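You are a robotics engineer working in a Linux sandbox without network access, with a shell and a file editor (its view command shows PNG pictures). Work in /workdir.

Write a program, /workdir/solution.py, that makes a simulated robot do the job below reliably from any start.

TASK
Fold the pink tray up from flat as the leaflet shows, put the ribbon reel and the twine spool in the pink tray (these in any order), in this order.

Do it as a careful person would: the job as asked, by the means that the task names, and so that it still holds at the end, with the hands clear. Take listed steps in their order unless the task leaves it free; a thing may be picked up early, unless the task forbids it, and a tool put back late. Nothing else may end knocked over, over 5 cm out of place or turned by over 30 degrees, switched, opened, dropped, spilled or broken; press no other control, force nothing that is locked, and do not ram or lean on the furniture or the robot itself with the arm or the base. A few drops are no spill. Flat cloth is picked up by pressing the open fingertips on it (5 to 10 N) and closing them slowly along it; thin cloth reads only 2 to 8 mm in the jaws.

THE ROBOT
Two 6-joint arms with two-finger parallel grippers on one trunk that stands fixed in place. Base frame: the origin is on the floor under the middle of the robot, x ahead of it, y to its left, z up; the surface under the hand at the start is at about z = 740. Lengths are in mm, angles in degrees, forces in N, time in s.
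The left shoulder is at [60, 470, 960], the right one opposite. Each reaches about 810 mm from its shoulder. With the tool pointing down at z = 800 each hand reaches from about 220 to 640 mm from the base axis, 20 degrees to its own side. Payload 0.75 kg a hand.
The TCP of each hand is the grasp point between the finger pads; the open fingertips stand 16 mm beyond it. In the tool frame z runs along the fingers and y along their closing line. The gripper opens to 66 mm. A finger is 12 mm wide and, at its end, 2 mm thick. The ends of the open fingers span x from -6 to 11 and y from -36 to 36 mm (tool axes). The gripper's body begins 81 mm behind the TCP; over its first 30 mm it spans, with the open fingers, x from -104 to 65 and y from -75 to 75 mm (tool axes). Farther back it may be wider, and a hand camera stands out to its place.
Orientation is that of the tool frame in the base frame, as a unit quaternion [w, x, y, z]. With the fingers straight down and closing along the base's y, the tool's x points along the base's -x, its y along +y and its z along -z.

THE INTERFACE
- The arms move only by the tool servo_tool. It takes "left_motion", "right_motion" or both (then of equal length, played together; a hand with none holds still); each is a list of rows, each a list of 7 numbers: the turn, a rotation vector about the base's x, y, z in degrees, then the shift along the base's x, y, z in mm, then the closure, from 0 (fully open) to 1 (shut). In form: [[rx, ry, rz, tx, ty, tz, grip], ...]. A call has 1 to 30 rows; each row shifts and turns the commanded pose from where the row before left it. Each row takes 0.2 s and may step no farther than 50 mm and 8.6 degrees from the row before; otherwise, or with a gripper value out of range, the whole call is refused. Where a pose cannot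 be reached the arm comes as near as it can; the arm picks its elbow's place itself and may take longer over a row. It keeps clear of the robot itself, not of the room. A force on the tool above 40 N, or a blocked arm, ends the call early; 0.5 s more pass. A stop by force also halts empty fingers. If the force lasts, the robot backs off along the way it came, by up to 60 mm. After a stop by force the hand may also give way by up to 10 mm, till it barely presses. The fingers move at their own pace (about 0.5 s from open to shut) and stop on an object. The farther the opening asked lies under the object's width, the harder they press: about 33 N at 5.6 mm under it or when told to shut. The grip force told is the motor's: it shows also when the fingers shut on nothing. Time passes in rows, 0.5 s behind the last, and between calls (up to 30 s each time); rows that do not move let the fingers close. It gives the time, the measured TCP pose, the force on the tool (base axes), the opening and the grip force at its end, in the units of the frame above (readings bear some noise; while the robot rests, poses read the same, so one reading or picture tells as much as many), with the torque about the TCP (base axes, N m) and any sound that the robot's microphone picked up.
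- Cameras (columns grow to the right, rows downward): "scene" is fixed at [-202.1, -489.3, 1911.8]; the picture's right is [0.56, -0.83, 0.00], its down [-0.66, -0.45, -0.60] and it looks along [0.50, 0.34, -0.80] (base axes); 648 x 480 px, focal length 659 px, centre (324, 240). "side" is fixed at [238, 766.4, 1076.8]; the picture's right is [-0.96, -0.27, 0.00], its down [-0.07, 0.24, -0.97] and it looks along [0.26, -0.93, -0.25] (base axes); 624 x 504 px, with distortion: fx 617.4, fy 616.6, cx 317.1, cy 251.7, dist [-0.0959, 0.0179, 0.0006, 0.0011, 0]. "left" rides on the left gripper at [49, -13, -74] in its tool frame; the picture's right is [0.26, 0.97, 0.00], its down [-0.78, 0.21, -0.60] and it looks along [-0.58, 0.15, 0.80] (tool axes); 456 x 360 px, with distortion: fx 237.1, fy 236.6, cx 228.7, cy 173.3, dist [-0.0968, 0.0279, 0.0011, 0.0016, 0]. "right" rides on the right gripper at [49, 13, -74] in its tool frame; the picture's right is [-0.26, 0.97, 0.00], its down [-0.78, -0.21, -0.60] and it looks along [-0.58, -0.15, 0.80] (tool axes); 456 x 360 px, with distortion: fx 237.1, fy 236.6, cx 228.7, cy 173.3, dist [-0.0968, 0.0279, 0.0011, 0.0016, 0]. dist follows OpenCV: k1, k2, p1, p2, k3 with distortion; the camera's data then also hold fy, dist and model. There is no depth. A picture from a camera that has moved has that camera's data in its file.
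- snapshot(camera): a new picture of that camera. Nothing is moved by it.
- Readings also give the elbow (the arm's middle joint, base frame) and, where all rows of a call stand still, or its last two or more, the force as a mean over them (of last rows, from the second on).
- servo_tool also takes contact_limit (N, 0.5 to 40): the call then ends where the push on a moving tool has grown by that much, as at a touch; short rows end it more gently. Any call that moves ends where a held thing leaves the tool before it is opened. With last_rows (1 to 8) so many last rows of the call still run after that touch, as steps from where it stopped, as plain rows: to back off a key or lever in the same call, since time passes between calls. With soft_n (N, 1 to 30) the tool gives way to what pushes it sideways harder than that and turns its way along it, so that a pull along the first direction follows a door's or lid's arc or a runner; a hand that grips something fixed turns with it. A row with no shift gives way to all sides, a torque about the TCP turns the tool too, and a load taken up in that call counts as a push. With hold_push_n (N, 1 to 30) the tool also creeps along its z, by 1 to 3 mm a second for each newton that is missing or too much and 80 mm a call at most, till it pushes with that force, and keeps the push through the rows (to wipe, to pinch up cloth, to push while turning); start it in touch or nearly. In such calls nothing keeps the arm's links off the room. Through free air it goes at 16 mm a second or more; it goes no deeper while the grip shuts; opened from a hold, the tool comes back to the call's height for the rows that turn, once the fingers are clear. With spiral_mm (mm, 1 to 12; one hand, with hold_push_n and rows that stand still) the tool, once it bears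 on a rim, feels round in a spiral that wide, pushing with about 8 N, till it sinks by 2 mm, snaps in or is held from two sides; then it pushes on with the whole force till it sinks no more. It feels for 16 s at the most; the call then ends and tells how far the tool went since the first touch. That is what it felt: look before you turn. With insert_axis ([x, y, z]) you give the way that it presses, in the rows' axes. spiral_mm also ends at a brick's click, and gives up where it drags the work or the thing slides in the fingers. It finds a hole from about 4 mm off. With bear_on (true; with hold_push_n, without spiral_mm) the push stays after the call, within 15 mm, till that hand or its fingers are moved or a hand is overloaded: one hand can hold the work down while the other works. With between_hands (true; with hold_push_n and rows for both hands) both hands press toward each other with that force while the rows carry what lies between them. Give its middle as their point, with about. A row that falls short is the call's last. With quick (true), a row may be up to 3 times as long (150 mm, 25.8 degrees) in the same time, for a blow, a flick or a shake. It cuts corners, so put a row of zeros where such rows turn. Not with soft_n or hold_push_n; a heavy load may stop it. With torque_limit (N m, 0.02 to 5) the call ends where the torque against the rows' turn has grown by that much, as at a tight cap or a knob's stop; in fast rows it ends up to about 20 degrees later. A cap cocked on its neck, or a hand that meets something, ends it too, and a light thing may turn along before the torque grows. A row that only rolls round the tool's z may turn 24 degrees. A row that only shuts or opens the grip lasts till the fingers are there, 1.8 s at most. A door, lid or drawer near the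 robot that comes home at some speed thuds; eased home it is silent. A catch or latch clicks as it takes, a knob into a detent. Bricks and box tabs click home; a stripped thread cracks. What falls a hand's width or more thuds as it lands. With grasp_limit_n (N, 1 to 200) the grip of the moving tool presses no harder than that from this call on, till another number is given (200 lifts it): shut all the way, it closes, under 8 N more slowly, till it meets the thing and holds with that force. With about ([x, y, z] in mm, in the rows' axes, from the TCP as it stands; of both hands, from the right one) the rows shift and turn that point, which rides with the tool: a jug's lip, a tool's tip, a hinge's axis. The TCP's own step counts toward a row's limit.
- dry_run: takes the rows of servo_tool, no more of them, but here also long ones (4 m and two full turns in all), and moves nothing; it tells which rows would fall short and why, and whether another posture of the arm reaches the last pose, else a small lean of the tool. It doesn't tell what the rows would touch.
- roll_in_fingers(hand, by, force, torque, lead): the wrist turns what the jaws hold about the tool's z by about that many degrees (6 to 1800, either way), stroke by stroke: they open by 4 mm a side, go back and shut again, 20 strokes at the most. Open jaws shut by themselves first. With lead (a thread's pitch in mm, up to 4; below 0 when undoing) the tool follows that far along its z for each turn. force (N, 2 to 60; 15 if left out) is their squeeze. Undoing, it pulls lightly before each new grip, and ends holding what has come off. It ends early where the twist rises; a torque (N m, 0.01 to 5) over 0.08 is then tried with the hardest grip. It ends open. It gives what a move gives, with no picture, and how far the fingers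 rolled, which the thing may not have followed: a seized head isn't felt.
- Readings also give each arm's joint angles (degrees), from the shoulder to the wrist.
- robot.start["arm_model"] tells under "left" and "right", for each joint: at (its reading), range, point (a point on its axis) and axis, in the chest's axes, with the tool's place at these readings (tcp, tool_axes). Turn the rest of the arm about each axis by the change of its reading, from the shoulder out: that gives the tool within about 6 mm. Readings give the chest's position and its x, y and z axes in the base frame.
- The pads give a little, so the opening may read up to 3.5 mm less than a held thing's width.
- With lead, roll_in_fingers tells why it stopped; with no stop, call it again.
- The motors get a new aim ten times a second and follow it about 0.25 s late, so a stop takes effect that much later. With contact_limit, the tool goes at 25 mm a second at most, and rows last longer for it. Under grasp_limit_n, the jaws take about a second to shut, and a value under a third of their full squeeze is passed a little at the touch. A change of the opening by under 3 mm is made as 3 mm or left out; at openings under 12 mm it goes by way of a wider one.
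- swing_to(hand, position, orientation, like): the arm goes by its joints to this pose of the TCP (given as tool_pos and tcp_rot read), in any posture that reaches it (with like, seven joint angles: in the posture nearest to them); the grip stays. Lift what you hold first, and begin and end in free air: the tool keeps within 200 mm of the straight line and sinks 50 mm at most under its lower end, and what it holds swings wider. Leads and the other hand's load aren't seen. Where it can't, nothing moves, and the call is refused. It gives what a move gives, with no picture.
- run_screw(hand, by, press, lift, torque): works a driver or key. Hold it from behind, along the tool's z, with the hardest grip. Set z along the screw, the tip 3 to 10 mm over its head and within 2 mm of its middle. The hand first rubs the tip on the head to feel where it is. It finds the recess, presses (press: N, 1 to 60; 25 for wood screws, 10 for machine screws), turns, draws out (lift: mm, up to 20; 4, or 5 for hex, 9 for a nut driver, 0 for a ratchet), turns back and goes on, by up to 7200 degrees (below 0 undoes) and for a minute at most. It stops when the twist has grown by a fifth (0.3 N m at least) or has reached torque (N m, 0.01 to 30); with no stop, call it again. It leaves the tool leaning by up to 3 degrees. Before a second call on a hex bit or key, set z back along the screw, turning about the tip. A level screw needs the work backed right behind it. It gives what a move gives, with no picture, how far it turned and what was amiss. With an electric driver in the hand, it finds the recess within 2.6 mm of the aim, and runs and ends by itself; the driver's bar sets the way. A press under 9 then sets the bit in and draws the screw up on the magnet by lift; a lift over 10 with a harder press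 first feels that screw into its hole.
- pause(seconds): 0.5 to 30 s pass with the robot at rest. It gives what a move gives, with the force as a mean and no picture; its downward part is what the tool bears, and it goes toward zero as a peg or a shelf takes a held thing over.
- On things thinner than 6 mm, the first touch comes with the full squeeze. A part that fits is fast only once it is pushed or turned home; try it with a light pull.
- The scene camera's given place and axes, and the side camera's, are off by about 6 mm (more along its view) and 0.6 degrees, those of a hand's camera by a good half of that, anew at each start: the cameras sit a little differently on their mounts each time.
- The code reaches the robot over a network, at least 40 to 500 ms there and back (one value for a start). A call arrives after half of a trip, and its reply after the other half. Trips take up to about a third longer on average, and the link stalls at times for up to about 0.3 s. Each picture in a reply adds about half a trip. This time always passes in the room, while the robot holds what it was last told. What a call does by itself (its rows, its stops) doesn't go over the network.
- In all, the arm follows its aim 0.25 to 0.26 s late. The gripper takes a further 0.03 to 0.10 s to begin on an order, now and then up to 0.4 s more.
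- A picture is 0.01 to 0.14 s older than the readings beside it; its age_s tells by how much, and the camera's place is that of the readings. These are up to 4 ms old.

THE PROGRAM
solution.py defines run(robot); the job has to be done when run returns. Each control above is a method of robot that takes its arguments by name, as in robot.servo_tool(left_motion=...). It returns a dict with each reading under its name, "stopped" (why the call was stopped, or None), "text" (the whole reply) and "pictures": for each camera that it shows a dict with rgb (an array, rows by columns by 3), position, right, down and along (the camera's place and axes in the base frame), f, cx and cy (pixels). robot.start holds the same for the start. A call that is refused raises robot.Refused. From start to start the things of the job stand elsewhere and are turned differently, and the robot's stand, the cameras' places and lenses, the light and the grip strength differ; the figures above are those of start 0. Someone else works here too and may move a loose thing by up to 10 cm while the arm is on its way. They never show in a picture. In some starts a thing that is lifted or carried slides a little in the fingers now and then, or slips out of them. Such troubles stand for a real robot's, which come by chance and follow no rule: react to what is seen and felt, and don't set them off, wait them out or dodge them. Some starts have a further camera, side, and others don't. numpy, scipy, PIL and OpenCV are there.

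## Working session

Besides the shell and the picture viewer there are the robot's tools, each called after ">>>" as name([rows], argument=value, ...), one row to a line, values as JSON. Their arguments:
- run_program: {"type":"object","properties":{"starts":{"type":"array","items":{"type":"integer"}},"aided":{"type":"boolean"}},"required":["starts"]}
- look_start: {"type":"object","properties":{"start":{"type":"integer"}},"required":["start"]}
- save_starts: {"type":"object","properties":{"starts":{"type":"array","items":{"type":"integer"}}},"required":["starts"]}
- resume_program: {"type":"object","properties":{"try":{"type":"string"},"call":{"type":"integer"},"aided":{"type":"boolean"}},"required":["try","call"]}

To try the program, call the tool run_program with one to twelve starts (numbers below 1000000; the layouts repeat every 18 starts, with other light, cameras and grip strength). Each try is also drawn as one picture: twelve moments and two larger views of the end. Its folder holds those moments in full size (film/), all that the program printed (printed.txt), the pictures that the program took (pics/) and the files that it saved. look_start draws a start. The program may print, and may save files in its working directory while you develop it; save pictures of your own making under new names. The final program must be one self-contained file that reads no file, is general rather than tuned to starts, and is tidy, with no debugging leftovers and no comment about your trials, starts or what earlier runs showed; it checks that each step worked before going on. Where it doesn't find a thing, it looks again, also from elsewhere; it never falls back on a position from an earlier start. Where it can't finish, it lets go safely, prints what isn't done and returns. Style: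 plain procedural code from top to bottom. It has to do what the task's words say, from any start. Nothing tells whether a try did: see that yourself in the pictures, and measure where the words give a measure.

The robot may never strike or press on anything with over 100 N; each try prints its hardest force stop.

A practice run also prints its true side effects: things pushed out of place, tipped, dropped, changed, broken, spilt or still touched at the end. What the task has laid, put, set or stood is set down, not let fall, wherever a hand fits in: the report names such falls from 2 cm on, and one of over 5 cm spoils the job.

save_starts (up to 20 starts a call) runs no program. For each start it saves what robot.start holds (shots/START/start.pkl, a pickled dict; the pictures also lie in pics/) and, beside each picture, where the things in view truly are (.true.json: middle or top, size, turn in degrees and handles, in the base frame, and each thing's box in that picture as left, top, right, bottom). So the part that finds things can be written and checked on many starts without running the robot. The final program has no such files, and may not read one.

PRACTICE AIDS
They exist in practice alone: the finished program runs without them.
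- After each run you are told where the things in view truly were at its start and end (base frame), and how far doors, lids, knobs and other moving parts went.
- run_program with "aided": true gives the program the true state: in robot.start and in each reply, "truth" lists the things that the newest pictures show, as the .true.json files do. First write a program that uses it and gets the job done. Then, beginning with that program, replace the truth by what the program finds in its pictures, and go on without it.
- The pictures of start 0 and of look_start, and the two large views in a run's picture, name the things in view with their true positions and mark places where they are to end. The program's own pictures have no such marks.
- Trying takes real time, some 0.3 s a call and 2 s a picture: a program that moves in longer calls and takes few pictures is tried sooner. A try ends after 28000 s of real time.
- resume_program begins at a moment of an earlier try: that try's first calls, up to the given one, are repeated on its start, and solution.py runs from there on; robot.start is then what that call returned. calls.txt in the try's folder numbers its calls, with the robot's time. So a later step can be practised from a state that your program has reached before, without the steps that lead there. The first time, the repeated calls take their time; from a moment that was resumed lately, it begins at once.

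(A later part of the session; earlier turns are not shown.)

>>> run_program(starts=[108,3,5,6,7,9,10,11,12,13,105,16], aided=true)

```text
start 108: the program ran to its end; ended at 945 s after 469 calls; force stops 0; side effects: none; picture: runs/062_start108/film.png
truly, at the start (base frame, mm): pink tray middle [458.0, -121.0, 741.0], turned 73.0 degrees; ribbon reel middle [494.0, 240.0, 750.0], turned -106.0 degrees; pink tray inside top [454.0, -120.0, 743.0], turned 73.0 degrees; twine spool middle [503.0, -481.0, 755.0], turned 95.0 degrees; pink tray right back ear middle [408.0, 35.0, 741.0], turned to 0.0 degrees (shut 90.0, open 0.0); pink tray back wall middle [366.0, -93.0, 741.0], turned to 0.0 degrees (shut 90.0, open 0.0); pink tray right outer wall middle [499.0, 10.0, 741.0], turned to 0.0 degrees (shut 90.0, open 0.0); pink tray right wall top middle [509.0, 41.0, 741.0], turned to 0.0 degrees (shut 90.0, open 0.0); pink tray left inner wall middle [397.0, -314.0, 741.0], turned to 0.0 degrees (shut 90.0, open 0.0); pink tray right inner wall middle [518.0, 71.0, 741.0], turned to 0.0 degrees (shut 90.0, open 0.0); pink tray left wall top middle [407.0, -283.0, 741.0], turned to 0.0 degrees (shut 90.0, open 0.0); pink tray left outer wall middle [416.0, -253.0, 741.0], turned to 0.0 degrees (shut 90.0, open 0.0); pink tray left back ear middle [327.0, -222.0, 741.0], turned to 0.0 degrees (shut 90.0, open 0.0); pink tray left front ear middle [507.0, -278.0, 741.0], turned to 0.0 degrees (shut 90.0, open 0.0); pink tray right front ear middle [588.0, -21.0, 741.0], turned to 0.0 degrees (shut 90.0, open 0.0); pink tray front wall middle [549.0, -150.0, 741.0], turned to 0.0 degrees (shut 90.0, open 0.0)
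truly, at the end (base frame, mm): pink tray middle [353.0, -7.0, 741.0], turned 89.0 degrees; ribbon reel middle [357.0, 34.0, 753.0], turned -107.0 degrees; pink tray inside top [349.0, -7.0, 743.0], turned 89.0 degrees; twine spool middle [351.0, -50.0, 758.0], turned 94.0 degrees; pink tray left wall top middle [352.0, -113.0, 799.0], turned to 91.5 degrees (shut 90.0, open 0.0); pink tray right wall top middle [354.0, 98.0, 800.0], turned to 90.5 degrees (shut 90.0, open 0.0); pink tray left outer wall middle [352.0, -116.0, 771.0], turned to 89.5 degrees (shut 90.0, open 0.0); pink tray left front ear middle [388.0, -113.0, 769.0], turned to 89.6 degrees (shut 90.0, open 0.0); pink tray left inner wall middle [352.0, -109.0, 771.0], turned to 87.7 degrees (shut 90.0, open 0.0); pink tray left back ear middle [315.0, -112.0, 769.0], turned to 89.6 degrees (shut 90.0, open 0.0); pink tray right outer wall middle [354.0, 101.0, 771.0], turned to 89.5 degrees (shut 90.0, open 0.0); pink tray right front ear middle [390.0, 97.0, 769.0], turned to 89.6 degrees (shut 90.0, open 0.0); pink tray right inner wall middle [354.0, 94.0, 771.0], turned to 88.8 degrees (shut 90.0, open 0.0); pink tray right back ear middle [317.0, 98.0, 769.0], turned to 89.6 degrees (shut 90.0, open 0.0); pink tray front wall middle [419.0, -8.0, 771.0], turned to 90.6 degrees (shut 90.0, open 0.0); pink tray back wall middle [286.0, -7.0, 771.0], turned to 89.8 degrees (shut 90.0, open 0.0)
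truly, parts that move: pink tray right back ear turns from 90 (shut) to 0 (open) degrees: 0 at the start, -62.8 to 149.9 on the way, 89.6 at the end; pink tray back wall turns from 90 (shut) to 0 (open) degrees: 0 at the start, 0 to 156.1 on the way, 89.8 at the end; pink tray right outer wall turns from 90 (shut) to 0 (open) degrees: 0 at the start, 0 to 90.5 on the way, 89.5 at the end; pink tray right wall top turns from 90 (shut) to 0 (open) degrees: 0 at the start, -0.3 to 99.7 on the way, 90.5 at the end; pink tray left inner wall turns from 90 (shut) to 0 (open) degrees: 0 at the start, 0 to 102.3 on the way, 87.7 at the end; pink tray right inner wall turns from 90 (shut) to 0 (open) degrees: 0 at the start, 0 to 110.6 on the way, 88.8 at the end; pink tray left wall top turns from 90 (shut) to 0 (open) degrees: 0 at the start, -0.3 to 99.7 on the way, 91.5 at the end; pink tray left outer wall turns from 90 (shut) to 0 (open) degrees: 0 at the start, 0 to 90.5 on the way, 89.5 at the end
 x=353/353 y=-10/-7 yaw=-1/-1 oR=88/90 tR=90/80 iR=90/99 | enL=90 wn=90 oL=90 tL=90 iL=89 enR=90 efR=90 efL=90 wf=91
 press_end t831 x=353 y=-7 yaw=-1 enL=90 wn=90 oL=90 tL=90 iR=88 iL=89 tR=92 oR=90 enR=90 efR=90 efL=90 wf=91 |r [-0 102 111] e[-0 -1 -0] F[-0 1 -5] g0
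MARK fold_the_right_end t833.6 real1078
 look v61 t838 q1.07 x=355/353 y=-9/-7 yaw=-1/-1 | enL=90 wn=90 oL=90 tL=90 iR=88 iL=89 tR=92 oR=90 enR=90 efR=90 efL=90 wf=91
 spot v62 t841 ribbo None ([494.0, 240.0, 750.0], 0)
 spot v63 t845 ribbo None ([494.0, 240.0, 750.0], 0)
 spot v64 t847 ribbo None ([494.0, 240.0, 750.0], 0)
 spot v65 t850 ribbo None ([494.0, 240.0, 750.0], 0)
 spot v66 t852 ribbo [501. 235.] ([494.0, 240.0, 750.0], 0)
 spot v67 t858 ribbo [497. 237.] ([494.0, 240.0, 750.0], 0)
 spot v68 t859 ribbo [497. 237.] ([494.0, 240.0, 750.0], 0)
 took t863 x=353 y=-7 yaw=-1 enL=90 wn=90 oL=90 tL=90 iR=88 iL=89 tR=92 oR=90 enR=90 efR=90 efL=90 wf=91 |l [138 249 2] e[-1 0 -1] F[-2 2 0] g51
 look v69 t866 q1.06 x=355/353 y=-9/-7 yaw=-1/-1 | enL=90 wn=90 oL=90 tL=90 iR=88 iL=89 tR=92 oR=90 enR=90 efR=90 efL=90 wf=91
 spot v70 t884 ribbo [357.  33.] ([357.0, 34.0, 753.0], 0)
MARK put_the_ribbon_reel_in_the_tray t886.4 real1119
 look v71 t888 q1.05 x=355/353 y=-9/-7 yaw=-1/-1 | enL=90 wn=90 oL=90 tL=90 iR=88 iL=89 tR=92 oR=90 enR=90 efR=90 efL=90 wf=91
 spot v72 t892 twine None ([503.0, -481.0, 755.0], 0)
 spot v73 t895 twine None ([503.0, -481.0, 755.0], 0)
 spot v74 t898 twine None ([503.0, -481.0, 755.0], 0)
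 spot v75 t900 twine [ 498. -483.] ([503.0, -481.0, 755.0], 0)
 spot v76 t905 twine [ 498. -488.] ([503.0, -481.0, 755.0], 0)
 spot v77 t906 twine [ 498. -487.] ([503.0, -481.0, 755.0], 0)
 took t911 x=353 y=-7 yaw=-1 enL=90 wn=90 oL=90 tL=90 iR=88 iL=89 tR=92 oR=90 enR=90 efR=90 efL=90 wf=91 |r [153 476 2] e[-1 1 -1] F[-2 -1 0] g39
 look v78 t913 q1.05 x=354/353 y=-9/-7 yaw=-1/-1 | enL=90 wn=90 oL=90 tL=90 iR=88 iL=89 tR=92 oR=90 enR=90 efR=90 efL=90 wf=91
 spot v79 t934 twine [351. -52.] ([351.0, -50.0, 758.0], 0)
MARK put_the_twine_spool_in_the_tray t936.3 real1161
 look v80 t938 q1.01 x=354/353 y=-9/-7 yaw=-1/-1 | enL=90 wn=90 oL=90 tL=90 iR=88 iL=89 tR=92 oR=90 enR=90 efR=90 efL=90 wf=91
 spot v81 t942 ribbo [357.  33.] ([357.0, 34.0, 753.0], 0)
MARK see_the_ribbon_reel_still_in_the_tray t944.5 real1168
The tray is folded, and the ribbon reel and the twine spool stand in it.
END t944 x=353 y=-7 yaw=-1 enL=90 wn=90 oL=90 tL=90 iR=88 iL=89 tR=92 oR=90 enR=90 efR=90 efL=90 wf=91
.

start 3: the program ran to its end; ended at 970 s after 494 calls; force stops 0; side effects: none; picture: runs/062_start3/film.png
truly, at the start (base frame, mm): pink tray middle [402.0, -27.0, 742.0], turned -69.0 degrees; ribbon reel middle [446.0, 265.0, 750.0], turned -77.0 degrees; pink tray inside top [406.0, -26.0, 743.0], turned -69.0 degrees; twine spool middle [444.0, -412.0, 755.0], turned 85.0 degrees; pink tray left outer wall middle [352.0, 101.0, 742.0], turned to -0.0 degrees (shut 90.0, open 0.0); pink tray left wall top middle [341.0, 131.0, 741.0], turned to 0.0 degrees (shut 90.0, open 0.0); pink tray left inner wall middle [329.0, 161.0, 741.0], turned to 0.0 degrees (shut 90.0, open 0.0); pink tray left front ear middle [265.0, 65.0, 741.0], turned to -0.0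 degrees (shut 90.0, open 0.0); pink tray left back ear middle [441.0, 132.0, 742.0], turned to 0.0 degrees (shut 90.0, open 0.0); pink tray right front ear middle [362.0, -187.0, 742.0], turned to 0.0 degrees (shut 90.0, open 0.0); pink tray right outer wall middle [451.0, -156.0, 742.0], turned to -0.0 degrees (shut 90.0, open 0.0); pink tray right wall top middle [463.0, -186.0, 741.0], turned to 0.0 degrees (shut 90.0, open 0.0); pink tray right inner wall middle [474.0, -215.0, 741.0], turned to 0.0 degrees (shut 90.0, open 0.0); pink tray front wall middle [313.0, -62.0, 742.0], turned to -0.0 degrees (shut 90.0, open 0.0); pink tray back wall middle [491.0, 7.0, 742.0], turned to -0.0 degrees (shut 90.0, open 0.0); pink tray right back ear middle [538.0, -119.0, 741.0], turned to -0.0 degrees (shut 90.0, open 0.0)
truly, at the end (base frame, mm): pink tray middle [353.0, -13.0, 741.0], turned -89.0 degrees; ribbon reel middle [352.0, 28.0, 753.0], turned -75.0 degrees; pink tray inside top [357.0, -13.0, 743.0], turned -89.0 degrees; twine spool middle [354.0, -55.0, 758.0], turned 86.0 degrees; pink tray right wall top middle [355.0, -118.0, 800.0], turned to 89.6 degrees (shut 90.0, open 0.0); pink tray right outer wall middle [355.0, -122.0, 771.0], turned to 89.5 degrees (shut 90.0, open 0.0); pink tray left wall top middle [351.0, 92.0, 799.0], turned to 90.5 degrees (shut 90.0, open 0.0); pink tray right back ear middle [391.0, -118.0, 769.0], turned to 89.6 degrees (shut 90.0, open 0.0); pink tray right inner wall middle [355.0, -115.0, 771.0], turned to 89.7 degrees (shut 90.0, open 0.0); pink tray right front ear middle [318.0, -119.0, 770.0], turned to 89.6 degrees (shut 90.0, open 0.0); pink tray left outer wall middle [351.0, 95.0, 771.0], turned to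 89.5 degrees (shut 90.0, open 0.0); pink tray left back ear middle [387.0, 93.0, 769.0], turned to 89.6 degrees (shut 90.0, open 0.0); pink tray left inner wall middle [351.0, 88.0, 771.0], turned to 88.8 degrees (shut 90.0, open 0.0); pink tray left front ear middle [314.0, 91.0, 770.0], turned to 89.6 degrees (shut 90.0, open 0.0); foam sticker f middle [540.0, -573.0, 754.0], turned -90.0 degrees; card tray leaflet middle [660.0, -119.0, 873.0], turned -99.0 degrees
truly, parts that move: pink tray left outer wall turns from 90 (shut) to 0 (open) degrees: -0 at the start, -0 to 90.5 on the way, 89.5 at the end; pink tray left wall top turns from 90 (shut) to 0 (open) degrees: 0 at the start, -0.3 to 99.7 on the way, 90.5 at the end; pink tray left inner wall turns from 90 (shut) to 0 (open) degrees: 0 at the start, 0 to 111.3 on the way, 88.8 at the end; pink tray left front ear turns from 90 (shut) to 0 (open) degrees: -0 at the start, -54.4 to 148.3 on the way, 89.6 at the end; pink tray left back ear turns from 90 (shut) to 0 (open) degrees: 0 at the start, -48.1 to 152.8 on the way, 89.6 at the end; pink tray right front ear turns from 90 (shut) to 0 (open) degrees: 0 at the start, -54.4 to 148.5 on the way, 89.6 at the end; pink tray right outer wall turns from 90 (shut) to 0 (open) degrees: -0 at the start, -0 to 90.5 on the way, 89.5 at the end; pink tray right wall top turns from 90 (shut) to 0 (open) degrees: 0 at the start, 0 to 99.7 on the way, 89.6 at the end
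843 x=353 y=-13 yaw=1 oL=90 tL=90 iL=89 enL=90 efL=90 enR=90 oR=90 tR=80 iR=99 wn=90 wf=91 efR=90 |r [-13 69 82] e[-1 -0 -0] F[-0 0 -4] g38
 look v62 t854 q1.06 x=352/353 y=-12/-13 yaw=1/1 oR=89/90 tR=90/80 iR=90/99 | oL=90 tL=90 iL=89 enL=90 efL=90 enR=90 wn=90 wf=91 efR=90
 press_end t866 x=353 y=-13 yaw=1 oL=90 tL=90 iL=89 enL=90 efL=90 enR=90 oR=90 tR=90 iR=90 wn=90 wf=91 efR=90 |r [-0 102 107] e[-0 -1 -4] F[-1 -0 -4] g0
MARK fold_the_right_end t868.9 real1116
 look v63 t873 q1.05 x=352/353 y=-11/-13 yaw=1/1 | oL=90 tL=90 iL=89 enL=90 efL=90 enR=90 oR=90 tR=90 iR=90 wn=90 wf=91 efR=90
 spot v64 t877 ribbo None ([446.0, 265.0, 750.0], 0)
 spot v65 t880 ribbo None ([446.0, 265.0, 750.0], 0)
 spot v66 t883 ribbo [443. 266.] ([446.0, 265.0, 750.0], 0)
 spot v67 t887 ribbo [445. 266.] ([446.0, 265.0, 750.0], 0)
 spot v68 t889 ribbo [444. 268.] ([446.0, 265.0, 750.0], 0)
 took t893 x=353 y=-13 yaw=1 oL=90 tL=90 iL=89 enL=90 efL=90 enR=90 oR=90 tR=90 iR=90 wn=90 wf=91 efR=90 |l [97 276 2] e[-1 -1 -1] F[1 -1 -0] g51
 look v69 t895 q1.06 x=351/353 y=-12/-13 yaw=1/1 | oL=90 tL=90 iL=89 enL=90 efL=90 enR=90 oR=90 tR=90 iR=90 wn=90 wf=91 efR=90
 spot v70 t914 ribbo [351.  30.] ([352.0, 28.0, 753.0], 0)
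MARK put_the_ribbon_reel_in_the_tray t916.7 real1156
 look v71 t918 q1.04 x=352/353 y=-11/-13 yaw=1/1 | oL=90 tL=90 iL=89 enL=90 efL=90 enR=90 oR=90 tR=90 iR=90 wn=90 wf=91 efR=90
 spot v72 t922 twine None ([444.0, -412.0, 755.0], 0)
 spot v73 t926 twine None ([444.0, -412.0, 755.0], 0)
 spot v74 t928 twine [ 442. -410.] ([444.0, -412.0, 755.0], 0)
 spot v75 t933 twine [ 443. -411.] ([444.0, -412.0, 755.0], 0)
 spot v76 t934 twine [ 444. -410.] ([444.0, -412.0, 755.0], 0)
 took t938 x=353 y=-13 yaw=1 oL=90 tL=90 iL=89 enL=90 efL=90 enR=90 oR=90 tR=90 iR=90 wn=90 wf=91 efR=90 |r [85 402 2] e[-0 1 -1] F[-2 -1 0] g39
 look v77 t940 q1.04 x=352/353 y=-11/-13 yaw=1/1 | oL=90 tL=90 iL=89 enL=90 efL=90 enR=90 oR=90 tR=90 iR=90 wn=90 wf=91 efR=90
 spot v78 t959 twine [351. -53.] ([354.0, -55.0, 758.0], 0)
MARK put_the_twine_spool_in_the_tray t962.1 real1194
 look v79 t964 q1.02 x=353/353 y=-11/-13 yaw=1/1 | oL=90 tL=90 iL=89 enL=90 efL=90 enR=90 oR=90 tR=90 iR=90 wn=90 wf=91 efR=90
 spot v80 t968 ribbo [351.  30.] ([352.0, 28.0, 753.0], 0)
MARK see_the_ribbon_reel_still_in_the_tray t970.2 real1201
The tray is folded, and the ribbon reel and the twine spool stand in it.
END t970 x=353 y=-13 yaw=1 oL=90 tL=90 iL=89 enL=90 efL=90 enR=90 oR=90 tR=90 iR=90 wn=90 wf=91 efR=90
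.

start 5: the program ran to its end; ended at 1056 s after 530 calls; force stops 0; side effects: none; picture: runs/062_start5/film.png
truly, at the start (base frame, mm): pink tray middle [410.0, -66.0, 741.0], turned -125.0 degrees; ribbon reel middle [476.0, 237.0, 750.0], turned -100.0 degrees; pink tray inside top [413.0, -69.0, 743.0], turned -125.0 degrees; twine spool middle [511.0, -417.0, 755.0], turned 107.0 degrees; pink tray left front ear middle [409.0, 98.0, 741.0], turned to 0.0 degrees (shut 90.0, open 0.0); pink tray front wall middle [331.0, -12.0, 741.0], turned to 0.0 degrees (shut 90.0, open 0.0); pink tray left outer wall middle [488.0, 47.0, 741.0], turned to 0.0 degrees (shut 90.0, open 0.0); pink tray left wall top middle [507.0, 73.0, 741.0], turned to 0.0 degrees (shut 90.0, open 0.0); pink tray right outer wall middle [332.0, -179.0, 741.0], turned to 0.0 degrees (shut 90.0, open 0.0); pink tray right wall top middle [313.0, -206.0, 741.0], turned to 0.0 degrees (shut 90.0, open 0.0); pink tray right back ear middle [411.0, -231.0, 741.0], turned to 0.0 degrees (shut 90.0, open 0.0); pink tray right inner wall middle [295.0, -232.0, 741.0], turned to 0.0 degrees (shut 90.0, open 0.0); pink tray left inner wall middle [525.0, 100.0, 741.0], turned to 0.0 degrees (shut 90.0, open 0.0); pink tray right front ear middle [256.0, -123.0, 741.0], turned to 0.0 degrees (shut 90.0, open 0.0); pink tray back wall middle [489.0, -121.0, 741.0], turned to 0.0 degrees (shut 90.0, open 0.0); pink tray left back ear middle [564.0, -9.0, 741.0], turned to 0.0 degrees (shut 90.0, open 0.0)
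truly, at the end (base frame, mm): pink tray middle [350.0, 1.0, 741.0], turned -94.0 degrees; ribbon reel middle [354.0, 41.0, 753.0], turned -103.0 degrees; pink tray inside top [354.0, 0.0, 743.0], turned -94.0 degrees; twine spool middle [349.0, -40.0, 758.0], turned 92.0 degrees; pink tray left wall top middle [357.0, 106.0, 800.0], turned to 90.4 degrees (shut 90.0, open 0.0); pink tray right wall top middle [343.0, -104.0, 800.0], turned to 90.3 degrees (shut 90.0, open 0.0); pink tray left outer wall middle [357.0, 109.0, 771.0], turned to 89.5 degrees (shut 90.0, open 0.0); pink tray left back ear middle [393.0, 103.0, 769.0], turned to 89.6 degrees (shut 90.0, open 0.0); pink tray left inner wall middle [356.0, 102.0, 771.0], turned to 88.9 degrees (shut 90.0, open 0.0); pink tray right back ear middle [380.0, -107.0, 769.0], turned to 89.6 degrees (shut 90.0, open 0.0); pink tray right outer wall middle [343.0, -108.0, 771.0], turned to 89.5 degrees (shut 90.0, open 0.0); pink tray left front ear middle [320.0, 108.0, 770.0], turned to 89.6 degrees (shut 90.0, open 0.0); pink tray right inner wall middle [343.0, -100.0, 771.0], turned to 89.0 degrees (shut 90.0, open 0.0); pink tray right front ear middle [306.0, -102.0, 770.0], turned to 89.6 degrees (shut 90.0, open 0.0); foam sticker f middle [590.0, -573.0, 754.0], turned -90.0 degrees; pink tray back wall middle [416.0, -4.0, 771.0], turned to 90.2 degrees (shut 90.0, open 0.0)
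truly, parts that move: pink tray left front ear turns from 90 (shut) to 0 (open) degrees: 0 at the start, -54.6 to 148.6 on the way, 89.6 at the end; pink tray front wall turns from 90 (shut) to 0 (open) degrees: 0 at the start, 0 to 153.6 on the way, 89.4 at the end; pink tray left outer wall turns from 90 (shut) to 0 (open) degrees: 0 at the start, 0 to 90.5 on the way, 89.5 at the end; pink tray left wall top turns from 90 (shut) to 0 (open) degrees: 0 at the start, -0.3 to 99.8 on the way, 90.4 at the end; pink tray right outer wall turns from 90 (shut) to 0 (open) degrees: 0 at the start, 0 to 90.5 on the way, 89.5 at the end; pink tray right wall top turns from 90 (shut) to 0 (open) degrees: 0 at the start, -0.3 to 99.8 on the way, 90.3 at the end; pink tray right back ear turns from 90 (shut) to 0 (open) degrees: 0 at the start, -43.7 to 149.7 on the way, 89.6 at the end; pink tray right inner wall turns from 90 (shut) to 0 (open) degrees: 0 at the start, 0 to 111.7 on the way, 89 at the end
0/100 | enL=90 wn=89 oL=90 tL=90 efR=90 iL=89 enR=90 wf=90 efL=90
  heard click, click
 press_end t938 x=350 y=1 yaw=-4 enL=90 wn=89 oL=90 tL=90 oR=90 tR=90 efR=90 iR=89 iL=89 enR=90 wf=90 efL=90 |r [1 101 112] e[1 -2 1] F[0 0 -4] g0
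MARK fold_the_right_end t941.2 real1214
 look v66 t945 q1.05 x=353/350 y=4/1 yaw=-3/-4 | enL=90 wn=89 oL=90 tL=90 oR=90 tR=90 efR=90 iR=89 iL=89 enR=90 wf=90 efL=90
 spot v67 t949 ribbo [475. 238.] ([476.0, 237.0, 750.0], 0)
 spot v68 t953 ribbo None ([476.0, 237.0, 750.0], 0)
 spot v69 t955 ribbo None ([476.0, 237.0, 750.0], 0)
 spot v70 t958 ribbo [476. 241.] ([476.0, 237.0, 750.0], 0)
 spot v71 t964 ribbo [476. 242.] ([476.0, 237.0, 750.0], 0)
 spot v72 t965 ribbo [475. 242.] ([476.0, 237.0, 750.0], 0)
 took t970 x=350 y=1 yaw=-4 enL=90 wn=89 oL=90 tL=90 oR=90 tR=90 efR=90 iR=89 iL=89 enR=90 wf=90 efL=90 |l [108 245 2] e[-2 1 -1] F[-3 2 0] g51
 look v73 t972 q1.05 x=352/350 y=3/1 yaw=-3/-4 | enL=90 wn=89 oL=90 tL=90 oR=90 tR=90 efR=90 iR=89 iL=89 enR=90 wf=90 efL=90
 spot v74 t990 ribbo [356.  45.] ([354.0, 41.0, 753.0], 0)
MARK put_the_ribbon_reel_in_the_tray t993.1 real1256
 look v75 t995 q1.05 x=352/350 y=3/1 yaw=-3/-4 | enL=90 wn=89 oL=90 tL=90 oR=90 tR=90 efR=90 iR=89 iL=89 enR=90 wf=90 efL=90
 spot v76 t998 twine None ([511.0, -417.0, 755.0], 0)
 spot v77 t1002 twine None ([511.0, -417.0, 755.0], 0)
 spot v78 t1005 twine [ 516. -413.] ([511.0, -417.0, 755.0], 0)
 spot v79 t1009 twine [ 517. -412.] ([511.0, -417.0, 755.0], 0)
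 spot v80 t1011 twine [ 555. -431.] ([558.0, -440.0, 755.0], 0)
 spot v81 t1012 twine [ 578. -442.] ([572.0, -447.0, 755.0], 0)
 spot v82 t1014 twine [ 578. -442.] ([572.0, -447.0, 755.0], 0)
 took t1019 x=350 y=1 yaw=-4 enL=90 wn=89 oL=90 tL=90 oR=90 tR=90 efR=90 iR=89 iL=89 enR=90 wf=90 efL=90 |r [251 432 2] e[-1 1 -1] F[0 0 0] g39
 look v83 t1020 q1.03 x=353/350 y=4/1 yaw=-3/-4 | enL=90 wn=89 oL=90 tL=90 oR=90 tR=90 efR=90 iR=89 iL=89 enR=90 wf=90 efL=90
 spot v84 t1043 twine [352. -37.] ([349.0, -40.0, 758.0], 0)
MARK put_the_twine_spool_in_the_tray t1046.0 real1299
 look v85 t1048 q0.98+0.98+0.98 x=353/350 y=3/1 yaw=-3/-4 | enL=90 wn=89 oL=90 tL=90 oR=90 tR=90 efR=90 iR=89 iL=89 enR=90 wf=90 efL=90
 spot v86 t1053 ribbo [355.  45.] ([354.0, 41.0, 753.0], 0)
MARK see_the_ribbon_reel_still_in_the_tray t1056.0 real1308
The tray is folded, and the ribbon reel and the twine spool stand in it.
END t1056 x=350 y=1 yaw=-4 enL=90 wn=89 oL=90 tL=90 oR=90 tR=90 efR=90 iR=89 iL=89 enR=90 wf=90 efL=90
.

start 6: the program ran to its end; ended at 900 s after 447 calls; force stops 0; side effects: none; picture: runs/062_start6/film.png
truly, at the start (base frame, mm): pink tray middle [375.0, -11.0, 741.0], turned -115.0 degrees; ribbon reel middle [388.0, 372.0, 750.0], turned -108.0 degrees; pink tray inside top [379.0, -12.0, 743.0], turned -115.0 degrees; twine spool middle [420.0, -331.0, 755.0], turned 90.0 degrees; pink tray right back ear middle [404.0, -172.0, 741.0], turned to 0.0 degrees (shut 90.0, open 0.0); pink tray right wall top middle [304.0, -165.0, 741.0], turned to 0.0 degrees (shut 90.0, open 0.0); pink tray right inner wall middle [290.0, -194.0, 741.0], turned to 0.0 degrees (shut 90.0, open 0.0); pink tray right outer wall middle [317.0, -135.0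, 741.0], turned to 0.0 degrees (shut 90.0, open 0.0); pink tray left front ear middle [346.0, 151.0, 741.0], turned to 0.0 degrees (shut 90.0, open 0.0); pink tray right front ear middle [233.0, -93.0, 741.0], turned to 0.0 degrees (shut 90.0, open 0.0); pink tray back wall middle [462.0, -51.0, 741.0], turned to 0.0 degrees (shut 90.0, open 0.0); pink tray left outer wall middle [433.0, 114.0, 741.0], turned to 0.0 degrees (shut 90.0, open 0.0); pink tray front wall middle [288.0, 30.0, 741.0], turned to 0.0 degrees (shut 90.0, open 0.0); pink tray left wall top middle [446.0, 144.0, 741.0], turned to 0.0 degrees (shut 90.0, open 0.0); pink tray left inner wall middle [460.0, 173.0, 741.0], turned to 0.0 degrees (shut 90.0, open 0.0); pink tray left back ear middle [517.0, 72.0, 741.0], turned to 0.0 degrees (shut 90.0, open 0.0)
truly, at the end (base frame, mm): pink tray middle [351.0, -7.0, 741.0], turned -90.0 degrees; ribbon reel middle [352.0, 35.0, 753.0], turned -108.0 degrees; pink tray inside top [355.0, -7.0, 743.0], turned -90.0 degrees; twine spool middle [351.0, -50.0, 758.0], turned 90.0 degrees; foam sticker f middle [490.0, -473.0, 754.0], turned -90.0 degrees; pink tray right wall top middle [351.0, -112.0, 799.0], turned to 90.6 degrees (shut 90.0, open 0.0); pink tray left wall top middle [351.0, 98.0, 799.0], turned to 91.3 degrees (shut 90.0, open 0.0); pink tray right outer wall middle [351.0, -115.0, 771.0], turned to 89.5 degrees (shut 90.0, open 0.0); pink tray right back ear middle [387.0, -112.0, 769.0], turned to 89.6 degrees (shut 90.0, open 0.0); pink tray right inner wall middle [351.0, -108.0, 771.0], turned to 88.7 degrees (shut 90.0, open 0.0); foam sticker p middle [568.0, -473.0, 754.0], turned -90.0 degrees; red foam heart middle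 [487.0, -539.0, 754.0], turned -90.0 degrees; pink tray right front ear middle [314.0, -112.0, 769.0], turned to 89.6 degrees (shut 90.0, open 0.0); pink tray left outer wall middle [351.0, 102.0, 771.0], turned to 89.5 degrees (shut 90.0, open 0.0); pink tray left back ear middle [387.0, 98.0, 769.0], turned to 89.6 degrees (shut 90.0, open 0.0); pink tray left inner wall middle [351.0, 95.0, 771.0], turned to 88.0 degrees (shut 90.0, open 0.0)
truly, parts that move: pink tray right back ear turns from 90 (shut) to 0 (open) degrees: 0 at the start, -42.9 to 149.7 on the way, 89.6 at the end; pink tray right wall top turns from 90 (shut) to 0 (open) degrees: 0 at the start, 0 to 99.8 on the way, 90.6 at the end; pink tray right inner wall turns from 90 (shut) to 0 (open) degrees: 0 at the start, -0.1 to 111.2 on the way, 88.7 at the end; pink tray right outer wall turns from 90 (shut) to 0 (open) degrees: 0 at the start, 0 to 90.5 on the way, 89.5 at the end; pink tray left front ear turns from 90 (shut) to 0 (open) degrees: 0 at the start, -54.2 to 151.5 on the way, 89.6 at the end; pink tray right front ear turns from 90 (shut) to 0 (open) degrees: 0 at the start, -54.2 to 148.8 on the way, 89.6 at the end; pink tray back wall turns from 90 (shut) to 0 (open) degrees: 0 at the start, 0 to 150.4 on the way, 90.2 at the end; pink tray left outer wall turns from 90 (shut) to 0 (open) degrees: 0 at the start, 0 to 90.5 on the way, 89.5 at the end
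91 iL=88 efL=90
  heard click, click
 latch_end t774 x=350 y=-6 efR=90 tR=81 iR=98 oR=90 enL=90 enR=90 wf=90 oL=90 wn=90 tL=91 iL=88 efL=90 |r [-10 70 81] e[2 1 -1] F[-1 0 -5] g38
 look v59 t784 q1.06 x=351/350 y=-9/-7 yaw=-0/0 oR=89/90 tR=90/81 iR=90/98 | efR=90 enL=90 enR=90 wf=90 oL=90 wn=90 tL=91 iL=88 efL=90
 press_end t797 x=351 y=-7 efR=90 tR=91 iR=89 oR=90 enL=90 enR=90 wf=90 oL=90 wn=90 tL=91 iL=88 efL=90 |r [-1 103 109] e[-1 -0 -2] F[-0 0 -5] g0
MARK fold_the_right_end t799.6 real1056
 look v60 t804 q1.06 x=351/351 y=-10/-7 yaw=-0/0 | efR=90 tR=91 iR=89 oR=90 enL=90 enR=90 wf=90 oL=90 wn=90 tL=91 iL=88 efL=90
 spot v61 t808 ribbo None ([388.0, 372.0, 750.0], 0)
 spot v62 t811 ribbo None ([388.0, 372.0, 750.0], 0)
 spot v63 t814 ribbo [389. 370.] ([388.0, 372.0, 750.0], 0)
 spot v64 t818 ribbo [389. 370.] ([388.0, 372.0, 750.0], 0)
 spot v65 t820 ribbo [388. 371.] ([388.0, 372.0, 750.0], 0)
 took t824 x=351 y=-7 efR=90 tR=91 iR=89 oR=90 enL=90 enR=90 wf=90 oL=90 wn=90 tL=91 iL=88 efL=90 |l [36 380 2] e[-0 -0 -1] F[2 -0 0] g51
 look v66 t826 q1.06 x=351/351 y=-9/-7 yaw=-0/0 | efR=90 tR=91 iR=89 oR=90 enL=90 enR=90 wf=90 oL=90 wn=90 tL=91 iL=88 efL=90
 spot v67 t846 ribbo [352.  33.] ([352.0, 35.0, 753.0], 0)
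MARK put_the_ribbon_reel_in_the_tray t848.1 real1096
 look v68 t850 q1.05 x=350/351 y=-9/-7 yaw=-0/0 | efR=90 tR=91 iR=89 oR=90 enL=90 enR=90 wf=90 oL=90 wn=90 tL=91 iL=88 efL=90
 spot v69 t854 twine None ([420.0, -331.0, 755.0], 0)
 spot v70 t857 twine None ([420.0, -331.0, 755.0], 0)
 spot v71 t860 twine [ 417. -334.] ([420.0, -331.0, 755.0], 0)
 spot v72 t864 twine [ 419. -333.] ([420.0, -331.0, 755.0], 0)
 spot v73 t866 twine [ 418. -333.] ([420.0, -331.0, 755.0], 0)
 took t870 x=351 y=-7 efR=90 tR=91 iR=89 oR=90 enL=90 enR=90 wf=90 oL=90 wn=90 tL=91 iL=88 efL=90 |r [71 324 3] e[1 1 0] F[0 0 1] g39
 look v74 t872 q1.02 x=350/351 y=-9/-7 yaw=-0/0 | efR=90 tR=91 iR=89 oR=90 enL=90 enR=90 wf=90 oL=90 wn=90 tL=91 iL=88 efL=90
 spot v75 t890 twine [352. -52.] ([351.0, -50.0, 758.0], 0)
MARK put_the_twine_spool_in_the_tray t892.6 real1133
 look v76 t894 q0.99 x=351/351 y=-9/-7 yaw=0/0 | efR=90 tR=91 iR=89 oR=90 enL=90 enR=90 wf=90 oL=90 wn=90 tL=91 iL=88 efL=90
 spot v77 t898 ribbo [352.  34.] ([352.0, 35.0, 753.0], 0)
MARK see_the_ribbon_reel_still_in_the_tray t900.5 real1140
The tray is folded, and the ribbon reel and the twine spool stand in it.
END t900 x=351 y=-7 efR=90 tR=91 iR=89 oR=90 enL=90 enR=90 wf=90 oL=90 wn=90 tL=91 iL=88 efL=90
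.

start 7: the program ran to its end; ended at 1060 s after 459 calls; force stops 0; side effects: none; picture: runs/062_start7/film.png
truly, at the start (base frame, mm): pink tray middle [421.0, -36.0, 741.0], turned -113.0 degrees; ribbon reel middle [538.0, 351.0, 750.0], turned -59.0 degrees; pink tray inside top [425.0, -38.0, 743.0], turned -113.0 degrees; twine spool middle [472.0, -345.0, 755.0], turned 74.0 degrees; pink tray left front ear middle [387.0, 124.0, 741.0], turned to 0.0 degrees (shut 90.0, open 0.0); pink tray right inner wall middle [342.0, -222.0, 741.0], turned to 0.0 degrees (shut 90.0, open 0.0); pink tray right wall top middle [355.0, -193.0, 741.0], turned to 0.0 degrees (shut 90.0, open 0.0); pink tray right outer wall middle [367.0, -163.0, 741.0], turned to 0.0 degrees (shut 90.0, open 0.0); pink tray right back ear middle [455.0, -197.0, 741.0], turned to 0.0 degrees (shut 90.0, open 0.0); pink tray front wall middle [333.0, 1.0, 741.0], turned to 0.0 degrees (shut 90.0, open 0.0); pink tray right front ear middle [282.0, -124.0, 741.0], turned to 0.0 degrees (shut 90.0, open 0.0); pink tray left outer wall middle [475.0, 90.0, 741.0], turned to 0.0 degrees (shut 90.0, open 0.0); pink tray left wall top middle [487.0, 120.0, 741.0], turned to 0.0 degrees (shut 90.0, open 0.0); pink tray left inner wall middle [500.0, 149.0, 741.0], turned to 0.0 degrees (shut 90.0, open 0.0); pink tray back wall middle [509.0, -74.0, 741.0], turned to 0.0 degrees (shut 90.0, open 0.0); pink tray left back ear middle [560.0, 51.0, 741.0], turned to 0.0 degrees (shut 90.0, open 0.0)
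truly, at the end (base frame, mm): pink tray middle [348.0, -10.0, 741.0], turned -90.0 degrees; ribbon reel middle [350.0, 31.0, 753.0], turned -63.0 degrees; pink tray inside top [352.0, -10.0, 743.0], turned -90.0 degrees; twine spool middle [350.0, -51.0, 758.0], turned 73.0 degrees; pink tray right wall top middle [348.0, -115.0, 800.0], turned to 89.7 degrees (shut 90.0, open 0.0); pink tray right outer wall middle [348.0, -119.0, 771.0], turned to 89.5 degrees (shut 90.0, open 0.0); pink tray right back ear middle [385.0, -115.0, 769.0], turned to 89.6 degrees (shut 90.0, open 0.0); pink tray left wall top middle [349.0, 95.0, 799.0], turned to 90.6 degrees (shut 90.0, open 0.0); pink tray right inner wall middle [348.0, -111.0, 771.0], turned to 89.6 degrees (shut 90.0, open 0.0); pink tray right front ear middle [311.0, -115.0, 770.0], turned to 89.6 degrees (shut 90.0, open 0.0); pink tray left outer wall middle [349.0, 98.0, 771.0], turned to 89.5 degrees (shut 90.0, open 0.0); pink tray left back ear middle [385.0, 95.0, 769.0], turned to 89.6 degrees (shut 90.0, open 0.0); pink tray left inner wall middle [349.0, 91.0, 771.0], turned to 88.7 degrees (shut 90.0, open 0.0); pink tray left front ear middle [312.0, 95.0, 770.0], turned to 89.6 degrees (shut 90.0, open 0.0); foam sticker f middle [590.0, -523.0, 754.0], turned -90.0 degrees; pink tray back wall middle [415.0, -10.0, 771.0], turned to 90.5 degrees (shut 90.0, open 0.0)
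truly, parts that move: pink tray left front ear turns from 90 (shut) to 0 (open) degrees: 0 at the start, -58.6 to 150.2 on the way, 89.6 at the end; pink tray right inner wall turns from 90 (shut) to 0 (open) degrees: 0 at the start, 0 to 110.8 on the way, 89.6 at the end; pink tray right wall top turns from 90 (shut) to 0 (open) degrees: 0 at the start, -0.3 to 99.7 on the way, 89.7 at the end; pink tray right outer wall turns from 90 (shut) to 0 (open) degrees: 0 at the start, 0 to 90.5 on the way, 89.5 at the end; pink tray right back ear turns from 90 (shut) to 0 (open) degrees: 0 at the start, -45.6 to 150.1 on the way, 89.6 at the end; pink tray front wall turns from 90 (shut) to 0 (open) degrees: 0 at the start, 0 to 154.8 on the way, 89.4 at the end; pink tray right front ear turns from 90 (shut) to 0 (open) degrees: 0 at the start, -58.6 to 145.8 on the way, 89.6 at the end; pink tray left outer wall turns from 90 (shut) to 0 (open) degrees: 0 at the start, 0 to 90.5 on the way, 89.5 at the end
atch_end t906 x=348 y=-9 enL=90 iR=99 tR=80 oR=90 efR=90 wn=89 enR=90 oL=90 tL=91 iL=89 wf=90 efL=90 |r [-10 71 80] e[1 2 -2] F[0 1 -4] g38
 look v59 t917 q1.06 x=350/348 y=-15/-9 yaw=-1/0 oR=91/90 tR=90/80 iR=90/99 | enL=90 efR=90 wn=89 enR=90 oL=90 tL=91 iL=89 wf=90 efL=90
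 press_end t932 x=348 y=-10 enL=90 iR=90 tR=90 oR=90 efR=90 wn=89 enR=90 oL=90 tL=91 iL=89 wf=90 efL=90 |r [-0 102 111] e[-0 -1 0] F[-1 1 -4] g0
MARK fold_the_right_end t934.6 real1161
 look v60 t939 q1.06 x=351/348 y=-14/-10 yaw=-0/0 | enL=90 iR=90 tR=90 oR=90 efR=90 wn=89 enR=90 oL=90 tL=91 iL=89 wf=90 efL=90
 spot v61 t943 ribbo None ([538.0, 351.0, 750.0], 0)
 spot v62 t948 ribbo None ([538.0, 351.0, 750.0], 0)
 spot v63 t951 ribbo [542. 347.] ([538.0, 351.0, 750.0], 0)
 spot v64 t957 ribbo [542. 348.] ([538.0, 351.0, 750.0], 0)
 spot v65 t959 ribbo [543. 349.] ([538.0, 351.0, 750.0], 0)
 took t965 x=348 y=-10 enL=90 iR=90 tR=90 oR=90 efR=90 wn=89 enR=90 oL=90 tL=91 iL=89 wf=90 efL=90 |l [190 362 3] e[1 -2 0] F[0 0 0] g51
 look v66 t968 q1.07 x=350/348 y=-13/-10 yaw=-1/0 | enL=90 iR=90 tR=90 oR=90 efR=90 wn=89 enR=90 oL=90 tL=91 iL=89 wf=90 efL=90
 spot v67 t990 ribbo [351.  28.] ([350.0, 31.0, 753.0], 0)
MARK put_the_ribbon_reel_in_the_tray t993.7 real1208
 look v68 t996 q1.04 x=351/348 y=-13/-10 yaw=-1/0 | enL=90 iR=90 tR=90 oR=90 efR=90 wn=89 enR=90 oL=90 tL=91 iL=89 wf=90 efL=90
 spot v69 t1000 twine None ([472.0, -345.0, 755.0], 0)
 spot v70 t1004 twine None ([472.0, -345.0, 755.0], 0)
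 spot v71 t1008 twine [ 470. -351.] ([472.0, -345.0, 755.0], 0)
 spot v72 t1013 twine [ 471. -351.] ([472.0, -345.0, 755.0], 0)
 spot v73 t1015 twine [ 471. -350.] ([472.0, -345.0, 755.0], 0)
 took t1021 x=348 y=-10 enL=90 iR=90 tR=90 oR=90 efR=90 wn=89 enR=90 oL=90 tL=91 iL=89 wf=90 efL=90 |r [123 336 2] e[-2 1 -1] F[-4 1 -0] g39
 look v74 t1022 q1.02 x=352/348 y=-14/-10 yaw=-0/0 | enL=90 iR=90 tR=90 oR=90 efR=90 wn=89 enR=90 oL=90 tL=91 iL=89 wf=90 efL=90
 spot v75 t1044 twine [352. -55.] ([350.0, -51.0, 758.0], 0)
MARK put_the_twine_spool_in_the_tray t1047.2 real1246
 look v76 t1049 q0.98+0.67+0.67 x=350/348 y=-14/-10 yaw=-1/0 | enL=90 iR=90 tR=90 oR=90 efR=90 wn=89 enR=90 oL=90 tL=91 iL=89 wf=90 efL=90
 spot v77 t1056 ribbo [352.  28.] ([350.0, 31.0, 753.0], 0)
MARK see_the_ribbon_reel_still_in_the_tray t1059.8 real1258
The tray is folded, and the ribbon reel and the twine spool stand in it.
END t1060 x=348 y=-10 enL=90 iR=90 tR=90 oR=90 efR=90 wn=89 enR=90 oL=90 tL=91 iL=89 wf=90 efL=90
.

start 9: the program ran to its end; ended at 943 s after 443 calls; force stops 0; side effects: none; picture: runs/062_start9/film.png
truly, at the start (base frame, mm): pink tray middle [352.0, 71.0, 741.0], turned -97.0 degrees; ribbon reel middle [463.0, 372.0, 750.0], turned -128.0 degrees; pink tray inside top [356.0, 70.0, 743.0], turned -97.0 degrees; twine spool middle [458.0, -329.0, 755.0], turned 75.0 degrees; pink tray right inner wall middle [326.0, -129.0, 741.0], turned to 0.0 degrees (shut 90.0, open 0.0); pink tray right wall top middle [330.0, -97.0, 741.0], turned to 0.0 degrees (shut 90.0, open 0.0); pink tray right outer wall middle [334.0, -65.0, 741.0], turned to 0.0 degrees (shut 90.0, open 0.0); pink tray right back ear middle [428.0, -75.0, 741.0],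 turned to 0.0 degrees (shut 90.0, open 0.0); pink tray right front ear middle [241.0, -50.0, 741.0], turned to 0.0 degrees (shut 90.0, open 0.0); pink tray left outer wall middle [370.0, 207.0, 741.0], turned to 0.0 degrees (shut 90.0, open 0.0); pink tray left front ear middle [276.0, 217.0, 741.0], turned to 0.0 degrees (shut 90.0, open 0.0); pink tray front wall middle [257.0, 83.0, 741.0], turned to 0.0 degrees (shut 90.0, open 0.0); pink tray back wall middle [447.0, 59.0, 741.0], turned to 0.0 degrees (shut 90.0, open 0.0); pink tray left wall top middle [374.0, 239.0, 741.0], turned to 0.0 degrees (shut 90.0, open 0.0); pink tray left inner wall middle [378.0, 271.0, 741.0], turned to 0.0 degrees (shut 90.0, open 0.0); pink tray left back ear middle [463.0, 192.0, 741.0], turned to 0.0 degrees (shut 90.0, open 0.0)
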